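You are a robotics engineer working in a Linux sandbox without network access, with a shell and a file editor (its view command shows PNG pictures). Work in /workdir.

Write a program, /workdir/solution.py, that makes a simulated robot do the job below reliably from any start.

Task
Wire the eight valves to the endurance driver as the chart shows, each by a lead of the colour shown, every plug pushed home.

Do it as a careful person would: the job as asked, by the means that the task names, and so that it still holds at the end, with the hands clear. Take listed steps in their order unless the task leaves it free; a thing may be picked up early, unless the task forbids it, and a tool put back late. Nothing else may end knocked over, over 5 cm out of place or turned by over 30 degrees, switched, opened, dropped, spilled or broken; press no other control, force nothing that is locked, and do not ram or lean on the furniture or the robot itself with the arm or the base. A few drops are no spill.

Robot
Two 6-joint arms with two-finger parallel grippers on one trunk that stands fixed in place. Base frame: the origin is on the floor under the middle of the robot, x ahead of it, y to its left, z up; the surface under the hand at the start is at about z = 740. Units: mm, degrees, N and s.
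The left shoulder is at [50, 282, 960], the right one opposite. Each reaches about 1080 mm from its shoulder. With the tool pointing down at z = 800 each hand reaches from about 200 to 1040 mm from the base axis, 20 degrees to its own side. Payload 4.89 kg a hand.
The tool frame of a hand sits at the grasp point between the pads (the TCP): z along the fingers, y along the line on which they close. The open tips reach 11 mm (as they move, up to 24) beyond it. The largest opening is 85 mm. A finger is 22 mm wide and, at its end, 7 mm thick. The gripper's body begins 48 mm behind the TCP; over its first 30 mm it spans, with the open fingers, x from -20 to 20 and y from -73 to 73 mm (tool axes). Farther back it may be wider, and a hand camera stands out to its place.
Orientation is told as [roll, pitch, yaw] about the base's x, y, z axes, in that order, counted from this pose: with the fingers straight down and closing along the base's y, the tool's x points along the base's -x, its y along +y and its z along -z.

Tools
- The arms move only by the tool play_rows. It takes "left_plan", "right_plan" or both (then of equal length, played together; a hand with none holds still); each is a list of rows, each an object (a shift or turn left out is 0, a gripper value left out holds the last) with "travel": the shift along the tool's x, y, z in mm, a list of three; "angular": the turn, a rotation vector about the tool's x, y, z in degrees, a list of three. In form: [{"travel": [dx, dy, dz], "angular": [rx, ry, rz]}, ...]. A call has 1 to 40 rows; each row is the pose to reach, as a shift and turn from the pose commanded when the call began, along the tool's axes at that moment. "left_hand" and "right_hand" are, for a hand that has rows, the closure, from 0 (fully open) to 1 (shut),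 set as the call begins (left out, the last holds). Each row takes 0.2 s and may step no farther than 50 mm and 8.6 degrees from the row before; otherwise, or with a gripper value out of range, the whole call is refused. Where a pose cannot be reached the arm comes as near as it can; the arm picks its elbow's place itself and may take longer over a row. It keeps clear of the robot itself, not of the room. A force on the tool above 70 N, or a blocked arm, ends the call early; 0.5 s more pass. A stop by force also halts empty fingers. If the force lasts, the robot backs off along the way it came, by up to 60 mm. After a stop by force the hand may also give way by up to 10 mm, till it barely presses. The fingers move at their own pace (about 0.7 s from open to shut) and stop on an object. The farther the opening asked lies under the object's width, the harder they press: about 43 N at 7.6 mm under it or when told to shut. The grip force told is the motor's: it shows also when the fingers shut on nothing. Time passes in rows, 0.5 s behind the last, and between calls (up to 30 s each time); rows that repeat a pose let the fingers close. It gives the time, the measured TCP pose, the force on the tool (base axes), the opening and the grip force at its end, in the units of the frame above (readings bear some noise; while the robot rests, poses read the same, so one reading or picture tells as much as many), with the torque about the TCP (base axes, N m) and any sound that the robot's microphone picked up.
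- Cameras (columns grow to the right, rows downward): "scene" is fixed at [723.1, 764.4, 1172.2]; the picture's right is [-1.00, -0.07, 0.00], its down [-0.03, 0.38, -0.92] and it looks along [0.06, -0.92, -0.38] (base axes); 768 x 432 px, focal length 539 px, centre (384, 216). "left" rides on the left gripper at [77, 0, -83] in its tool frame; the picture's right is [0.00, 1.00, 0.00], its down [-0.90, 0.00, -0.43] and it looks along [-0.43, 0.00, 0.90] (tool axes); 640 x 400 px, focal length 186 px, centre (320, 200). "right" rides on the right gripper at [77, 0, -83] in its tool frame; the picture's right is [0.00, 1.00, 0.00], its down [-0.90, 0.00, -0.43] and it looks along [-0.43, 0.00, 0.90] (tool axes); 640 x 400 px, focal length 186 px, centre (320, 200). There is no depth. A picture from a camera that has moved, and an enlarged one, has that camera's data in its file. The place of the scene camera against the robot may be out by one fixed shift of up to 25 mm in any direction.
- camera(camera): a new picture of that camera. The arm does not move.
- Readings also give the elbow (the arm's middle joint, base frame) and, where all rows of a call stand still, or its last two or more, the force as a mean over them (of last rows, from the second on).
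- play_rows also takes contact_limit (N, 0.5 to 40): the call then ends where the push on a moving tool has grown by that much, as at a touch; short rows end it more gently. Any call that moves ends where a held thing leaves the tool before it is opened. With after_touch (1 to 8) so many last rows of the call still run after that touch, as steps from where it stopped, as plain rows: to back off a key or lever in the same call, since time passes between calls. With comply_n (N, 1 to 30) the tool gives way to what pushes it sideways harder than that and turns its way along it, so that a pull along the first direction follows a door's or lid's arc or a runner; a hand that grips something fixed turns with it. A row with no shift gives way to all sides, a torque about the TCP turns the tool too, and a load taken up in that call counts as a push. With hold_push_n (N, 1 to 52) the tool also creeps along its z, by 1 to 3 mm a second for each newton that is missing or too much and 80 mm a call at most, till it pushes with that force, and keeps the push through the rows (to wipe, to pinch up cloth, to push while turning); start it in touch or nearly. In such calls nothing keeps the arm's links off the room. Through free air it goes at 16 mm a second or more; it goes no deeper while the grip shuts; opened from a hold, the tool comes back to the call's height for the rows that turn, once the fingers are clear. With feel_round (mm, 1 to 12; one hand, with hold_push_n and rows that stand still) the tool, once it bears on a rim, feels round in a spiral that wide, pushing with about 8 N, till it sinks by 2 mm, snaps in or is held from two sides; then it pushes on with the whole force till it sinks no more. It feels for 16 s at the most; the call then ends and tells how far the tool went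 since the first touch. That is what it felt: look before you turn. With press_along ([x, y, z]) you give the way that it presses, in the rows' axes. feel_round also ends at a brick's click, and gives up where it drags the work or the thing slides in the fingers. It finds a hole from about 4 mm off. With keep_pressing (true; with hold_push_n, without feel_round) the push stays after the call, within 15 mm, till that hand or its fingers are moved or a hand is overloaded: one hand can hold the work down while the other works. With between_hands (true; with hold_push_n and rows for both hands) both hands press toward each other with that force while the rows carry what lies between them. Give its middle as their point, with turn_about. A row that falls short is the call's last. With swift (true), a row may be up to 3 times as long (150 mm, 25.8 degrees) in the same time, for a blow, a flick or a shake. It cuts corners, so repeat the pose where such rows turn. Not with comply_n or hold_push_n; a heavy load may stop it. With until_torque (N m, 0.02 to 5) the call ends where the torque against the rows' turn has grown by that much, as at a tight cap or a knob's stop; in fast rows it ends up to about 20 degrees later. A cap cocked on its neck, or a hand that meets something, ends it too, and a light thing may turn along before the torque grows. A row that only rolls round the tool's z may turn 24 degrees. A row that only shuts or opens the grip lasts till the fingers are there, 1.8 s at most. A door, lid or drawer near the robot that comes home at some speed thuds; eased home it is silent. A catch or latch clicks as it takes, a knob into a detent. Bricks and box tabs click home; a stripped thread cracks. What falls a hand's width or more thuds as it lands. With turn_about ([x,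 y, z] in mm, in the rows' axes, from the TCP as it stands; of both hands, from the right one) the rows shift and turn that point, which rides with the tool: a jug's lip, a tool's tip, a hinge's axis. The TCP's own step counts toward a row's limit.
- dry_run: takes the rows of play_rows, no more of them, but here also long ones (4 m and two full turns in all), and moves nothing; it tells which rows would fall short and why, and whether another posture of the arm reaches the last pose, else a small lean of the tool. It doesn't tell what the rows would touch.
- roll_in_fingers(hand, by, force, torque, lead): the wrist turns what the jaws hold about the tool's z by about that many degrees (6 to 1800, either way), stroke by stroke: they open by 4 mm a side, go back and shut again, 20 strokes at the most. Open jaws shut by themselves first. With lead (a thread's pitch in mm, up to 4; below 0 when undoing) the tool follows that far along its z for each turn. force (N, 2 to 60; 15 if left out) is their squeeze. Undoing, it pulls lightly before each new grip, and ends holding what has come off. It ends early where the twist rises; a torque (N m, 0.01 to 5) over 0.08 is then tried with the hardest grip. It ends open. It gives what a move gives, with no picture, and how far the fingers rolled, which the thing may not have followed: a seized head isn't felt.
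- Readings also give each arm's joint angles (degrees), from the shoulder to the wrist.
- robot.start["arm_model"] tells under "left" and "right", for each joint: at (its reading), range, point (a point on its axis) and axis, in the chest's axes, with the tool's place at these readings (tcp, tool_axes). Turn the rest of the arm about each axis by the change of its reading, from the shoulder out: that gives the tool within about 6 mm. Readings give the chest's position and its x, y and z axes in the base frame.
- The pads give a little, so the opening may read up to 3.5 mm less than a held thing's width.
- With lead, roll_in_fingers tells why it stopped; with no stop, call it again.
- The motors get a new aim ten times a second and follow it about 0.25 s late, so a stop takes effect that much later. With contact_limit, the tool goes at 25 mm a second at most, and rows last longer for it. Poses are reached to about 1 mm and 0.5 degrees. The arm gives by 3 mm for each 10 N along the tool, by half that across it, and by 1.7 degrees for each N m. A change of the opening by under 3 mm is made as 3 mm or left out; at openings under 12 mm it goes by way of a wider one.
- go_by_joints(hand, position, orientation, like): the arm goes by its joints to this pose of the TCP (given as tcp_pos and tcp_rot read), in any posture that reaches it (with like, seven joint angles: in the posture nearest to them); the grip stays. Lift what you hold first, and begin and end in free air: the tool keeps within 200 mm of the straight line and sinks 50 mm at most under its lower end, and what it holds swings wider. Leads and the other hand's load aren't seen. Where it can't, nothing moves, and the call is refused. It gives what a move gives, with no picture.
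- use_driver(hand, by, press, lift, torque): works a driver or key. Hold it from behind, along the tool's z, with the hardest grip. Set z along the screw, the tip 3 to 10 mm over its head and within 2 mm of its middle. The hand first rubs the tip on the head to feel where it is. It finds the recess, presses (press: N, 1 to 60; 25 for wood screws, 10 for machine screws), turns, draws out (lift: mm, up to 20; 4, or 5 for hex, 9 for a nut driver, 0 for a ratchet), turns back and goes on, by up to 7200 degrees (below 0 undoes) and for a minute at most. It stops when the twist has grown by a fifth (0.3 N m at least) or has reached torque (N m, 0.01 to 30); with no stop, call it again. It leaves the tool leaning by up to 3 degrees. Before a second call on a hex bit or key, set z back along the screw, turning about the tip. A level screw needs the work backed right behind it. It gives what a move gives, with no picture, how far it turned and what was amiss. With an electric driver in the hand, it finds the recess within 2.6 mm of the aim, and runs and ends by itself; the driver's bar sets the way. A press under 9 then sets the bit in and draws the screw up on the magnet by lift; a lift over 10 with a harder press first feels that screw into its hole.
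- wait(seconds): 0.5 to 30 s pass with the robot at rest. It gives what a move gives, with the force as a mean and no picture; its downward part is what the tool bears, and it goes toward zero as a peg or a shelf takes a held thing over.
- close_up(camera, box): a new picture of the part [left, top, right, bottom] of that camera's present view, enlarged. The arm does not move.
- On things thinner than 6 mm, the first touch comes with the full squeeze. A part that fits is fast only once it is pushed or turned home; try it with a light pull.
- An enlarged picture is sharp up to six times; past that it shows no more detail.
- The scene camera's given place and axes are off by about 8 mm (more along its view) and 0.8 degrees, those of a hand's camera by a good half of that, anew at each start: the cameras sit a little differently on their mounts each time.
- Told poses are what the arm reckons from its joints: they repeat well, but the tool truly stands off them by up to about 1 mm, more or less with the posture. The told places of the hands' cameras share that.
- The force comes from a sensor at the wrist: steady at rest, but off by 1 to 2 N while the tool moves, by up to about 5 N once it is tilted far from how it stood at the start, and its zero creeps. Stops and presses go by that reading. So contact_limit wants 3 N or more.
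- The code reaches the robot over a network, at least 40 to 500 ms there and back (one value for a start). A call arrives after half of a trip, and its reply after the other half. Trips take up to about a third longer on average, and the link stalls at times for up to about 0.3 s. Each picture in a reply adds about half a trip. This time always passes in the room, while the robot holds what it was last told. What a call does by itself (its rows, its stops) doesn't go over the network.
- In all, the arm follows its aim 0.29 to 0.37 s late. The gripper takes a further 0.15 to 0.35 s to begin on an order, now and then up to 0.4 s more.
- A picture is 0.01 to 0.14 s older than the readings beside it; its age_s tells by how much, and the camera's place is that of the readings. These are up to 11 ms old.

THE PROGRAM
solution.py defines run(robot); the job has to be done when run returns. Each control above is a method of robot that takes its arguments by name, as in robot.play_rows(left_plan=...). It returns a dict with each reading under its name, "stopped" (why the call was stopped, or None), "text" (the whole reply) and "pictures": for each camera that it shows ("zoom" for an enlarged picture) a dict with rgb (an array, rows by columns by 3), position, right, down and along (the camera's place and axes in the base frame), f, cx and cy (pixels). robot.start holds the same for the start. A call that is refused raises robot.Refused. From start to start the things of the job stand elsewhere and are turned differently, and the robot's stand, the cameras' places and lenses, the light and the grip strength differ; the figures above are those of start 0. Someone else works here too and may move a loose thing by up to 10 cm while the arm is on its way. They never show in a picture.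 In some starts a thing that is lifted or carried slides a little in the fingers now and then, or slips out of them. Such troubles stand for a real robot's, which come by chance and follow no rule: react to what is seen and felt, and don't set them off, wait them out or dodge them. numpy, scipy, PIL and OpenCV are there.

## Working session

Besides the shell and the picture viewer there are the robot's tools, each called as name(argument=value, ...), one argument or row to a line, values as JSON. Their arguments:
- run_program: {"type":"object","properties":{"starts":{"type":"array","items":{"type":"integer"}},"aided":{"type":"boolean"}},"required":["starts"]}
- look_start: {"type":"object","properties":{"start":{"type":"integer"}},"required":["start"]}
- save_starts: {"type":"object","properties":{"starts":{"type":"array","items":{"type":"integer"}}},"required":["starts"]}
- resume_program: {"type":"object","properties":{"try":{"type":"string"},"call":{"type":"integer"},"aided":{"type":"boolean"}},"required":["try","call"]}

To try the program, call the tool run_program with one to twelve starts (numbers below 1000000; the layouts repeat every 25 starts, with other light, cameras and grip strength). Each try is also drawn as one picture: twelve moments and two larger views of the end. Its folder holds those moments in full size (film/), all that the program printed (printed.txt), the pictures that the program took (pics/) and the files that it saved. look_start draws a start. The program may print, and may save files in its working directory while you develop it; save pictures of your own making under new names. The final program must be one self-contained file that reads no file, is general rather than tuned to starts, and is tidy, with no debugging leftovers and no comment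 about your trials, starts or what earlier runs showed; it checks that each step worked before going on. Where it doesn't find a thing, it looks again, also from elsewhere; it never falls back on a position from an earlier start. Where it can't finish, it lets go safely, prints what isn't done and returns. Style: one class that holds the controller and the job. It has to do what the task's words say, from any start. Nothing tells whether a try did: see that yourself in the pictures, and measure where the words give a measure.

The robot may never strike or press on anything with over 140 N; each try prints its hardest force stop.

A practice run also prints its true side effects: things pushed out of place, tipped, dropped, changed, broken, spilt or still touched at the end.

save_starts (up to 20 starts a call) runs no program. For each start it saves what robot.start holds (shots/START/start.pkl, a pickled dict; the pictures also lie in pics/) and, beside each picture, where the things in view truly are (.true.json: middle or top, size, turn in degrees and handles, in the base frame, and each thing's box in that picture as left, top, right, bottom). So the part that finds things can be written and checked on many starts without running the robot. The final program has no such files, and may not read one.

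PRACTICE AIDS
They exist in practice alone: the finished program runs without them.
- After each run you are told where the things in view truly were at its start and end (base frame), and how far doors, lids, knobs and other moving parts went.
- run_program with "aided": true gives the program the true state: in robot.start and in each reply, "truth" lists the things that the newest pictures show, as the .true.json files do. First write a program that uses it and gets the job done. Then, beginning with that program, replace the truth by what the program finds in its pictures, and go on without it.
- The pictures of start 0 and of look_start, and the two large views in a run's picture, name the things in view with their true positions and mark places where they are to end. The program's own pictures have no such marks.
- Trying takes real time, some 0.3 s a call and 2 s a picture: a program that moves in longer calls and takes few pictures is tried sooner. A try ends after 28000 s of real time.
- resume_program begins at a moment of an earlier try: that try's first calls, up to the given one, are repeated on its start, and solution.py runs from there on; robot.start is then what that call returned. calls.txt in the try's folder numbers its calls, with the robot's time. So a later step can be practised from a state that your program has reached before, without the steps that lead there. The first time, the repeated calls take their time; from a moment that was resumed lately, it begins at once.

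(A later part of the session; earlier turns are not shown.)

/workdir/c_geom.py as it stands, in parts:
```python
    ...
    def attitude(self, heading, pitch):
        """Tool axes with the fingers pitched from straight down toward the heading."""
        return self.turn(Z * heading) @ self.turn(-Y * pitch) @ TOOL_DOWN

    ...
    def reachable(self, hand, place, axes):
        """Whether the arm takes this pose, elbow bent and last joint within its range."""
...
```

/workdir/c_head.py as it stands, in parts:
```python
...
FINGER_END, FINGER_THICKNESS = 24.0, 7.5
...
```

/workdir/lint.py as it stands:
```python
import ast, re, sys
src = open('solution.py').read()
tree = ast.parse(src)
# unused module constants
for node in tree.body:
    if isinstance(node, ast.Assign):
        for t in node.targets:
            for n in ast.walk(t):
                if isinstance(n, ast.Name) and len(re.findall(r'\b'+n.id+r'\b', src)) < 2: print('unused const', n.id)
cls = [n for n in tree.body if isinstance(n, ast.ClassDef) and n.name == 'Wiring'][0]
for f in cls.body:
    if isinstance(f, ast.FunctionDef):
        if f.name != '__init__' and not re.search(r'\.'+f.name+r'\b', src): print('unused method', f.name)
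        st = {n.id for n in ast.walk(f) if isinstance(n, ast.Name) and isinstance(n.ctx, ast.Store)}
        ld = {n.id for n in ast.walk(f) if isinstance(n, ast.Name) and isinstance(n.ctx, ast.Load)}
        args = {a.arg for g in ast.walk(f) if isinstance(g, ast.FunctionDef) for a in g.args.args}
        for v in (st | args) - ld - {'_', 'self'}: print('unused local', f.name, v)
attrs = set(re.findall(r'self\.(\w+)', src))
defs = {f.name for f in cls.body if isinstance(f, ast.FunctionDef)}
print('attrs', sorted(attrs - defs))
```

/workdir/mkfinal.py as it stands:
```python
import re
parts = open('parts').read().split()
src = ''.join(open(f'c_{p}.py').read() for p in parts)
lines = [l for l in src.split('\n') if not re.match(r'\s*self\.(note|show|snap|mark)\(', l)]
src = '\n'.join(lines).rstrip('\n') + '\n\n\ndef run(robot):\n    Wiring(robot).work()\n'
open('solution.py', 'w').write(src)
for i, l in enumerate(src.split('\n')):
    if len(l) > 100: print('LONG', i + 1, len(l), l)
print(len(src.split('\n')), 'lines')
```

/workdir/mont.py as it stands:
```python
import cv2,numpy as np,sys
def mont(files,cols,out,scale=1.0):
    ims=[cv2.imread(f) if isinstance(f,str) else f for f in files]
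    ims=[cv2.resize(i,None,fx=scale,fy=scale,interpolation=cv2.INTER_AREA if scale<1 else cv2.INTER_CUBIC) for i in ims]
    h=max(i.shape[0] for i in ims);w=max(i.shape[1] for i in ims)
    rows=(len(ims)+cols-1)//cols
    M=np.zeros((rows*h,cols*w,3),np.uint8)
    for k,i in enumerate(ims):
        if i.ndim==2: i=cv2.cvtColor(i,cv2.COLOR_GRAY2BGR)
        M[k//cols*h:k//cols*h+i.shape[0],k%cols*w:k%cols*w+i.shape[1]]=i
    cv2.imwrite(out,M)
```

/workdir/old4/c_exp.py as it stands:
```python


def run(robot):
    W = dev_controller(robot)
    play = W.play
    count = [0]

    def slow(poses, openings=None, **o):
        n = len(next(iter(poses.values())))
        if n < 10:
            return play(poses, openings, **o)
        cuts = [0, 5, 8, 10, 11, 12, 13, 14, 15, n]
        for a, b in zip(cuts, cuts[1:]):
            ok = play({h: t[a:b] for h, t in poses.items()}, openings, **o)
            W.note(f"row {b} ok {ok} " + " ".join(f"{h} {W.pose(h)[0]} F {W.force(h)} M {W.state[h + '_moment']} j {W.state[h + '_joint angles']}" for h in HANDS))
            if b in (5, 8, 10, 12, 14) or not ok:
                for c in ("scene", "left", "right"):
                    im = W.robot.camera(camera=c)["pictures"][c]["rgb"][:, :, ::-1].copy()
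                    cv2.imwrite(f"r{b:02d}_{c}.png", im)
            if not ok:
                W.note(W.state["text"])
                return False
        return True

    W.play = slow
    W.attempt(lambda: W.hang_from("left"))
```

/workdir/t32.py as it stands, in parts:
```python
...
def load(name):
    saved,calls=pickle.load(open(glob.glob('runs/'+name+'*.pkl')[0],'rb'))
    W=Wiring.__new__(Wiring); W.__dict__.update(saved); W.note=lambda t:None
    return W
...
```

```bash
cd /workdir; cat t32.py; cat c_dev.py; cat c_exp.py; cat mk.sh; ls runs/028_start218/ck_07*; ls runs/028_start218/pics | tail -5; ls runs/028_start2014/ck_07* runs/028_start2014/ck_08*
```

```text
import re,glob,numpy as np,pickle,sys
src=''.join(open(f'c_{p}.py').read() for p in open('parts').read().split())+open('c_dev.py').read()
exec(src)
np.set_printoptions(precision=2,suppress=True,linewidth=200)
def load(name):
    saved,calls=pickle.load(open(glob.glob('runs/'+name+'*.pkl')[0],'rb'))
    W=Wiring.__new__(Wiring); W.__dict__.update(saved); W.note=lambda t:None
    return W
def fake(W):
    rows=[]
    def play(poses,openings=None,**o):
        n=len(next(iter(poses.values())))
        for k in range(n):
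            rows.append({h:(poses[h][k] if h in poses else W.aim[h]) for h in HANDS})
        for h,t in poses.items(): W.aim[h]=t[-1]
        return True
    W.play=play; W.arrived=lambda h:True
    return rows
if __name__=='__main__':
    W=load(sys.argv[1]); print(W.held)
    held={h:dict(p) for h,p in W.held.items()}
    for h in HANDS: print(h,W.aim[h][0],W.aim[h][1][:,2])
    rows=fake(W); W.hang_from('left')
    for k,r in enumerate(rows):
        p={h:r[h][0]+r[h][1]@held[h]['middle'] for h in HANDS}
        print(k+1,*[f"{h} {r[h][0]} z{r[h][1][:,2]}" for h in HANDS],'dist %.0f'%np.linalg.norm(p['left']-p['right']))

    # DEV
    def note(self, text):
        with open("log.txt", "a") as f:
            f.write(f"[{self.state['clock']:.0f} c{self.robot.calls} s{getattr(self, 'shown', 0)}] " + text.replace("np.float64", "").replace("array", "") + "\n")

    def show(self, view, plugs, gripped=False):
        import pickle
        self.shown = getattr(self, "shown", 0) + 1
        im = np.ascontiguousarray(view["rgb"][:, :, ::-1].astype(np.uint8))
        for p in plugs:
            if p is None:
                continue
            mk = self.outline(view["place"], p["middle"], p["axis"], gripped)
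            for (u, v), kk in zip(self.project(view, self.outline_points(view["place"], p["middle"], p["axis"], mk)), mk[:, 3]):
                cv2.circle(im, (int(u * 16), int(v * 16)), 14, (0, 0, 255) if kk else (0, 255, 0), -1, cv2.LINE_AA, 4)
        cv2.putText(im, f"{self.shown} t{self.state['clock']:.0f}", (5, 18), 0, 0.6, (255, 0, 255), 2)
        cv2.imwrite(f"s{self.shown:03d}.jpg", im)
        pickle.dump(({k: (v.astype(np.uint8) if k == "rgb" else v) for k, v in view.items() if k in ("rgb", "f", "centre", "place", "axes")}, plugs), open(f"s{self.shown:03d}.pkl", "wb"))

    def snap(self, name):
        self.snapped = getattr(self, "snapped", 0) + 1
        im = self.robot.camera(camera="scene")["pictures"]["scene"]["rgb"][:, :, ::-1].copy()
        cv2.putText(im, f"{name} t{self.state['clock']:.0f}", (5, 18), 0, 0.6, (255, 0, 255), 2)
        cv2.imwrite(f"n{self.snapped:03d}_{name}.jpg", im)

    def mark(self):
        checkpoint(self)

    def brief_plan(self, p):
        return f"{p['hand']} cost {p['cost']:.1f} along {p['along']} at {p['point']} hd {p['heading']:.0f} pitch {p['pitch']} room {p['room']} bend {p['plug']['bend']:.0f} open {p['opening']:.1f} {self.brief(p['plug'])}"

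    def brief(self, p):
        if p is None:
            return "None"
        return f"{p['colour']} {p['middle']} {p['axis']} tip {p['middle'] + PIN_END * p['axis']} s{p.get('score', 0):.2f} f{p.get('fit', 0):.2f}"


class Counted:
    """Counts calls and stores the controller's state, so that a try can be resumed."""

    def __init__(self, robot):
        self.real, self.start, self.calls, self.owner = robot, robot.start, 0, None
        self.Refused = robot.Refused

    def __getattr__(self, name):
        def call(**options):
            self.calls += 1
            reply = getattr(self.real, name)(**options)
            heard = [l for l in str(reply.get("text", "")).split("\n") if "heard" in l and l != "heard: snap"]
            if heard:
                open("log.txt", "a").write(f"[{reply.get('clock', 0):.0f} c{self.calls} s0] SOUND {heard}\n")
            return reply
        return call


def dev_controller(robot):
    import glob, pickle
    np.set_printoptions(precision=2, suppress=True, linewidth=200)
    proxy = Counted(robot)
    if robot.start.get("clock", 1) == 0:
        return Wiring(proxy)
    names = [glob.glob("/workdir/runs/" + line + "*.pkl")[0] for line in open("/workdir/resume.txt").read().split()]
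    name = min(names, key=lambda n: abs(float(n.split("_t")[-1][:-4]) - robot.start["clock"]))
    saved, calls = pickle.load(open(name, "rb"))
    W = Wiring(proxy) if False else Wiring.__new__(Wiring)
    W.__dict__.update(saved, robot=proxy)
    for h in HANDS:
        W.start["pictures"][h]["rgb"] = np.zeros((400, 640, 3), np.uint8)
    proxy.calls = calls
    print("resumed from", name, np.subtract(saved["state"]["left_tcp_pos"], robot.start.get("left_tcp_pos", 0)))
    return W


def checkpoint(W):
    import pickle
    saved = {k: v for k, v in W.__dict__.items() if k != "robot" and not callable(v)}
    saved["start"] = dict(W.start, pictures={h: dict(W.start["pictures"][h], rgb=np.broadcast_to(np.uint8(0), (400, 640, 3)).shape) for h in HANDS})
    saved["state"] = {k: v for k, v in W.state.items() if k != "pictures"}
    pickle.dump((saved, W.robot.calls), open(f"ck_{W.robot.calls:04d}_t{W.state['clock']:.1f}.pkl", "wb"))


def run(robot):
    W = dev_controller(robot)
    count = len(W.wired)
    release = W.release

    def release2(hand):
        W.snap("before_release")
        release(hand)
        W.note(f"released F {[W.force(h) for h in HANDS]}")
        W.snap("released")

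    def carry_on():
        while len(W.wired) == count:
            W.step()

    W.release, W.carry_on, W.show = release2, carry_on, lambda *a: None
    W.work()
#!/bin/sh
cd /workdir; for p in $(cat parts) dev ${1:-run}; do cat c_$p.py; done > solution.py; python -c "import solution"
runs/028_start218/ck_0708_t1397.6.pkl
runs/028_start218/ck_0724_t1431.5.pkl
runs/028_start218/ck_0737_t1466.0.pkl
runs/028_start218/ck_0747_t1485.4.pkl
runs/028_start218/ck_0750_t1488.2.pkl
runs/028_start218/ck_0761_t1501.5.pkl
runs/028_start218/ck_0772_t1513.7.pkl
runs/028_start218/ck_0783_t1525.5.pkl
runs/028_start218/ck_0794_t1537.2.pkl
996_zoom.png
998_zoom.json
998_zoom.png
999_zoom.json
999_zoom.png
runs/028_start2014/ck_0705_t1361.4.pkl
runs/028_start2014/ck_0734_t1408.9.pkl
runs/028_start2014/ck_0750_t1442.6.pkl
runs/028_start2014/ck_0771_t1488.0.pkl
runs/028_start2014/ck_0781_t1506.3.pkl
runs/028_start2014/ck_0784_t1509.2.pkl
runs/028_start2014/ck_0793_t1528.3.pkl
runs/028_start2014/ck_0811_t1552.3.pkl
runs/028_start2014/ck_0829_t1573.6.pkl
runs/028_start2014/ck_0849_t1596.1.pkl
runs/028_start2014/ck_0867_t1620.2.pkl
runs/028_start2014/ck_0890_t1655.8.pkl
runs/028_start2014/ck_0899_t1674.0.pkl
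```

```bash
cd /workdir; cat c_plug.py
```

```text
    # The plugs

    def plug_scores(self, view, colour, middles, axes):
        """How much the picture looks like a plug at each pose; 1 is a perfect match."""
        sight = view["place"] - middles
        facing = self.unit(sight - axes * np.sum(sight * axes, -1, keepdims=True))
        aside = np.cross(axes, facing)
        mask = self.coloured(view, colour)

        def mean(marks, radius):
            along, across = np.array(marks, float).T
            height = np.sqrt(np.maximum(radius ** 2 - across ** 2, 0))
            pixels = self.project(view, middles[:, None] + along[:, None] * axes[:, None]
                                  + across[:, None] * aside[:, None]
                                  + height[:, None] * facing[:, None])
            return (self.sample(mask, pixels) * self.in_picture(view, pixels)).mean(1)

        body = mean([(s, t) for s in (-8.5, 0, 8) for t in (-5.5, 0, 5.5)], BODY_RADIUS)
        sleeve = mean([(16, 0), (20, 0), (24, 0)], 2)
        collar = mean([(s, t) for s in (-13, -17) for t in (-4, 0, 4)], BODY_RADIUS)
        flanks = mean([(s, t) for s in (-7, 0, 7) for t in (-10, 10)]
                      + [(17, -6.5), (17, 6.5)], 0)
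        return 0.75 * body + 0.25 * sleeve - 0.6 * collar - 0.45 * flanks

    def best_poses(self, view, colour, middles, axes, least=0.5, apart=11.0):
        """The distinct plugs among all pairs of the given places and directions, best first."""
        thick = cv2.blur(self.coloured(view, colour), (3, 3))
        pixels = self.project(view, middles)
        middles = middles[(self.sample(thick, pixels) > 0.6) & self.in_picture(view, pixels)]
        if not len(middles):
            return []
        scores = np.array([self.plug_scores(view, colour, middles, np.tile(axis, (len(middles), 1)))
                           for axis in axes])
        choice, scores = scores.argmax(0), scores.max(0)
        rays = self.unit(middles - view["place"])
        found = []
        while scores.max() > least:
            best = scores.argmax()
            found.append({"middle": middles[best], "axis": axes[choice[best]],
                          "colour": colour, "score": scores[best]})
            for along in (0, 8, 16):
                point = middles[best] + along * axes[choice[best]] - view["place"]
                scores[np.linalg.norm(np.cross(rays, point), axis=1) < apart] = 0
        return found

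    def outline(self, eye, middle, axis, gripped):
        """Points of the plug's edges seen from the eye: along, radius, bearing, kind, outward.

        Kind 1 marks an edge of the coloured part. Outward is 0 on a side, and on a rim
        the way along the axis in which the colour ends.
        """
        ahead = (eye - middle) @ axis
        distance = max(np.linalg.norm(np.cross(eye - middle, axis)), 2 * BODY_RADIUS)
        marks = []

        def sides(places, radii, kind):
            for place, radius in zip(places, np.broadcast_to(radii, len(places))):
                bearing = np.arccos(radius / distance)
                marks.extend((place, radius, way * bearing, kind, 0) for way in (-1, 1))

        def rim(place, radius, offsets, kind, outward):
            far = (ahead - place) * outward > 0 and place != BODY_FRONT
            marks.extend((place, radius, way * np.arcsin(offset / radius) + np.pi * far, kind,
                          outward) for offset in offsets for way in (-1, 1))

        sides(np.linspace(PIN_END + 1.5, COLLAR_END - 3, 7), PIN_RADIUS, 0)
        sides(np.linspace(COLLAR_END + 1, BODY_FRONT - (3 if gripped else 1), 7), BODY_RADIUS, 0)
        sides(np.linspace(BODY_REAR + 4, SLEEVE_END - 1, 4), np.linspace(3.9, 3.15, 4), 1)
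        if not gripped:
            sides(np.linspace(BODY_FRONT + 1, BODY_REAR - 2, 12), BODY_RADIUS, 1)
        rim(PIN_END, 3.3, np.linspace(0.3, 2.4, 4), 0, -1)
        rim(COLLAR_END, 7.0, np.linspace(4.9, 6.1, 4), 0, -1)
        rim(BODY_FRONT, BODY_RADIUS, np.linspace(0.3, 6.1 if gripped else 7.0, 10), 1, -1)
        rim(BODY_REAR, 6.8, np.linspace(5.0, 5.9, 3), 1, 1)
        return np.array(marks)

    def outline_points(self, eye, middle, axis, marks, shift=0.0):
        facing = self.unit(eye - middle - axis * ((eye - middle) @ axis))
        along, radius, bearing, _, outward = marks.T[:, :, None]
        radius = radius + shift * (outward == 0)
        return (middle + (along + shift * outward) * axis
                + radius * (np.cos(bearing) * facing + np.sin(bearing) * np.cross(axis, facing)))

    def fit_plug(self, view, plug, prior, gripped=False, reaches=(3.0, 2.0, 1.2, 0.7, 0.5)):
        """Refines a plug's pose on its edges. prior(middle, axis) adds weighted misfits."""
        eye, middle, axis = view["place"], plug["middle"], plug["axis"]
        channels = cv2.split(cv2.GaussianBlur(view["rgb"], (0, 0), 0.7))
        tint = self.tint(view, plug["colour"])
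        for reach in reaches:
            scale = view["f"] / ((middle - eye) @ view["axes"][:, 2])
            marks = self.outline(eye, middle, axis, gripped)
            pixels = self.project(view, self.outline_points(eye, middle, axis, marks))
            normals = self.unit(
                self.project(view, self.outline_points(eye, middle, axis, marks, 0.5)) - pixels)
            steps = np.arange(-np.ceil(reach * scale) - 2, np.ceil(reach * scale) + 2.1, 0.5)
            lines = pixels[:, None] + steps[:, None] * normals[:, None]
            painted = marks[:, 3] > 0
            colours = np.array([self.sample(channel, lines) for channel in channels])
            edge = (np.linalg.norm(colours[..., :-4] - colours[..., 4:], axis=0)
                    / (8 + 0.2 * colours.mean((0, 2))[:, None]))
            if reach > 1:
                tints = self.sample(tint, lines[painted])
                edge[painted] = (tints[:, :-4] - tints[:, 4:]) / 0.15
            steps = steps[2:-2]
            peak = 1 + (edge * np.exp(-0.7 * (steps / steps[-1]) ** 2))[:, 1:-1].argmax(1)
            three = np.take_along_axis(edge, peak[:, None] + [-1, 0, 1], 1).T
            offset = steps[peak] + 0.5 * self.crest(three)
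            weight = np.clip(three[1] * 1.5 - 0.3, 0, 1) * self.in_picture(view, pixels)
            weight *= np.where(painted, 1.0, 0.7 if reach < 1.5 else 0.25)
            edges = pixels + offset[:, None] * normals
            first = self.unit(np.cross(axis, eye - middle))
            second = np.cross(axis, first)

            def moved(change):
                return middle + change[:3], self.unit(
                    axis + (change[3] * first + change[4] * second) / 20)

            def misfit(change):
                pose = moved(change)
                gaps = np.sum((self.project(view, self.outline_points(eye, *pose, marks)) - edges)
                              * normals, 1) / scale
                soft = max(reach / 4, 0.5 / scale)
                gaps = np.sign(gaps) * soft * np.sqrt(np.log1p((gaps / soft) ** 2))
                return np.concatenate([weight * gaps / 0.3, prior(*pose)])

            middle, axis = moved(least_squares(misfit, np.zeros(5), max_nfev=15).x)
        agree = (np.abs(offset) < max(0.35 * scale, 1.0)) & (weight > 0.2)
        support = np.mean(np.minimum(edge[:, len(steps) // 2], 1.5))
        return dict(plug, middle=middle, axis=axis, fit=agree.mean(), support=support)

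    def lying_plugs(self, view, corner, size, step):
        """The plugs that lie on the table within a rectangle, clear of the rig."""
        grid = np.mgrid[0:size[0]:step, 0:size[1]:step].reshape(2, -1).T + corner
        middles = np.column_stack([grid, np.full(len(grid), self.table + 7)])
        back, left, _ = self.to_rig(middles).T
        middles = middles[(np.abs(back - 10) > 45) | (np.abs(left) > ROW_PLACES[0] + 60)]
        headings = np.radians(np.arange(0, 360, 10))
        axes = np.stack([np.cos(headings), np.sin(headings), 0 * headings], 1)

        def prior(middle, axis):
            return [middle[2] - self.table - 7.3, axis[2] / 0.08]

        return [self.fit_plug(view, plug, prior) for colour in COLOURS
                for plug in self.best_poses(view, colour, middles, axes, 0.62)]

    def hanging_plug(self, view, colour, guess, spread):
        """The plug that hangs tip down within the spread of the guess, or None."""
        ray = self.unit(guess - view["place"])
        aside = self.unit(np.cross(Z, ray))
        frame = np.array([ray, aside, np.cross(ray, aside)])
        step = max(1.5, spread / 30)
        grid = np.mgrid[-spread:spread + 1:max(8, spread / 4), -spread:spread:step,
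                        -spread:spread:step].reshape(3, -1).T
        axes = self.unit([Z + lean * aside for lean in np.tan(np.radians(np.arange(-63, 64, 7)))])

        def prior(middle, axis):
            return [*(middle - guess) / spread, *axis[:2] / 0.4]

        fits = [self.fit_plug(view, plug, prior)
                for plug in self.best_poses(view, colour, guess + grid @ frame, axes)[:3]]
        return max((plug for plug in fits if plug["fit"] > 0.6),
                   key=lambda plug: plug["fit"], default=None)

    def gripped_plug(self, view, guess):
        """The pose of the plug between the pads; the view is in the frame of the tool."""
        middle, axis = guess["middle"] * [1, 0, 1], self.unit(guess["axis"] * [1, 0, 1])
        sight = self.unit(middle - view["place"])
        shifts = np.outer(np.arange(-14, 15), self.unit(np.cross(sight, Y)))
        found = self.best_poses(view, guess["colour"], middle + shifts, axis[None], 0.35)
        if not found:
            return None

        def prior(middle, axis):
            return [middle[1] / 0.7, axis[1] / 0.05]

        def varied(plug, lean, depth):
            return [dict(plug, axis=self.turn(Y * i * lean) @ plug["axis"],
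                         middle=plug["middle"] + j * depth * sight)
                    for i in (-1, 0, 1) for j in (-1, 0, 1)]

        def best_of(starts, reaches):
            return max((self.fit_plug(view, start, prior, True, reaches) for start in starts),
                       key=lambda fitted: fitted["support"])

        plug = best_of(varied(found[0], 12, 7)[::2], (3.0, 2.0, 1.2, 0.7))
        plug = best_of([plug, guess, *varied(found[0], 8, 4)], (0.7, 0.5, 0.3))
        plug = best_of([guess, *varied(plug, 4, 3)], (0.5, 0.3, 0.3))
        return plug if plug["fit"] > 0.55 else None

    def seated_share(self, view, socket):
        """How much of a seated plug's body shows in colour, the lowest part counting alone too."""
        facing = self.unit((view["place"] - socket) * [1, 1, 0])
        round_it = BODY_RADIUS * self.turn(np.outer(np.linspace(-45, 45, 5), Z)) @ facing
        heights = np.array([-8.5, -7, -5.5, -2, 2, 6]) - COLLAR_END
        pixels = self.project(view, socket + heights[:, None, None] * Z + round_it)
        paint = np.maximum(*[self.sample(self.coloured(view, colour), pixels)
                             for colour in COLOURS]) * self.in_picture(view, pixels)
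        return min(paint[:3].mean(), paint.mean())
```

```bash
cd /workdir; cat > t35.py <<'E'
from t32 import *
W=load('028_start218/ck_0750')
print(W.rig,W.table)
for hd in (-80,-60,-30,0,30,60,80):
    row=[]
    for pitch in (0,10,25,35,45,55):
        axes=W.attitude(hd,pitch)
        best=0
        for x in range(850,1300,5):
            tip=np.array([x,438,W.table+0.8+11*np.sin(np.radians(pitch))])
            place=tip-FINGER_END*axes[:,2]
            if all(W.reachable('left',place+Z*up,axes) for up in (0,70)): best=x
        row.append(best)
    print(hd,row)
E
python t35.py; tail -30 runs/028_start218/printed.txt | cut -c1-200; python - <<'E'
import sys; sys.path.insert(0,'/workdir')
from mont import mont
mont(['/workdir/runs/028_start218/n001_fault.jpg','/workdir/runs/028_start218/n002_trouble.jpg'],2,'/workdir/v/a.png')
E
```

```text
(array([710.8 ,  10.96]), np.float64(-0.08910768076025542)) 740.4662043143628
-80 [960, 965, 975, 975, 975, 970]
-60 [960, 985, 1015, 1030, 1045, 1050]
-30 [960, 1000, 1055, 1085, 1105, 1110]
0 [960, 1010, 1070, 1105, 1125, 1135]
30 [960, 1000, 1055, 1085, 1100, 1105]
60 [960, 985, 1015, 1030, 1040, 1040]
80 [960, 970, 980, 985, 985, 980]
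Setback: the lead slipped out of the fingers
Setback: the lead slipped out of the fingers
Setback: the lead slipped out of the fingers
Setback: the lead slipped out of the fingers
Setback: the hanging plug is not in sight
Setback: the hanging plug is not in sight
Setback: the hanging plug is not in sight
Setback: the lead slipped out of the fingers
Setback: the lead slipped out of the fingers
Setback: no free lead is within reach
Setback: no free lead is within reach
Setback: no free lead is within reach
Setback: no free lead is within reach
Setback: no free lead is within reach
Setback: no free lead is within reach
Setback: no free lead is within reach
Setback: no free lead is within reach
Setback: no free lead is within reach
Setback: no free lead is within reach
Setback: no free lead is within reach
Setback: no free lead is within reach
Setback: no free lead is within reach
Setback: no free lead is within reach
Setback: no free lead is within reach
Setback: no free lead is within reach
Setback: no free lead is within reach
Setback: no free lead is within reach
Setback: no free lead is within reach
Setback: no free lead is within reach
Not done: channel 7 to valve H with a yellow lead.
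```

View /workdir/v/a.png

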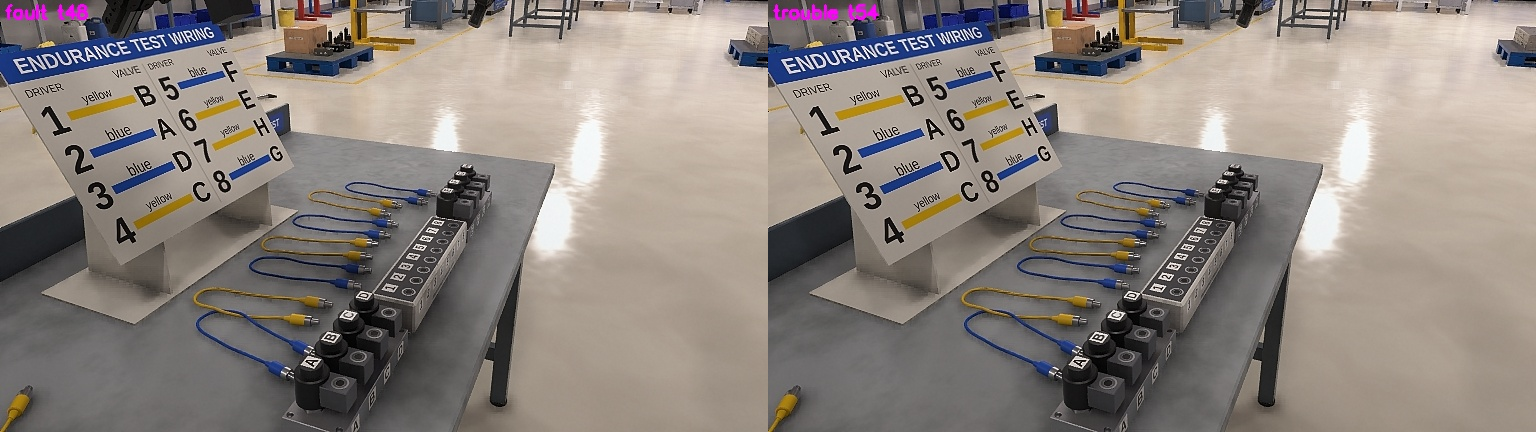

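```bash
cd /workdir; python mkfinal.py && python lint.py; ls runs | sed 's/.*start//' | sort -n | uniq | tr '\n' ' '
```

```text
1318 lines
attrs ['aim', 'held', 'inspected', 'links', 'missed', 'mount', 'mount_error', 'plugged', 'rig', 'robot', 'setbacks', 'sockets', 'start', 'state', 'table', 'wired']
0 1 2 3 4 5 6 7 8 9 10 11 12 13 14 15 16 17 18 19 20 21 22 23 24 100 116 117 201 218 221 302 319 323 403 410 420 505 511 522 606 612 707 713 808 814 909 915 1000 1004 1008 1011 1012 1014 1015 1017 1019 1021 1024 2001 2002 2004 2007 2009 2010 2012 2014 2016 2019 2020 2023 3000 3002 3004 3005 3007 3009 3010 3013 3016 3018 3021 3023 
```

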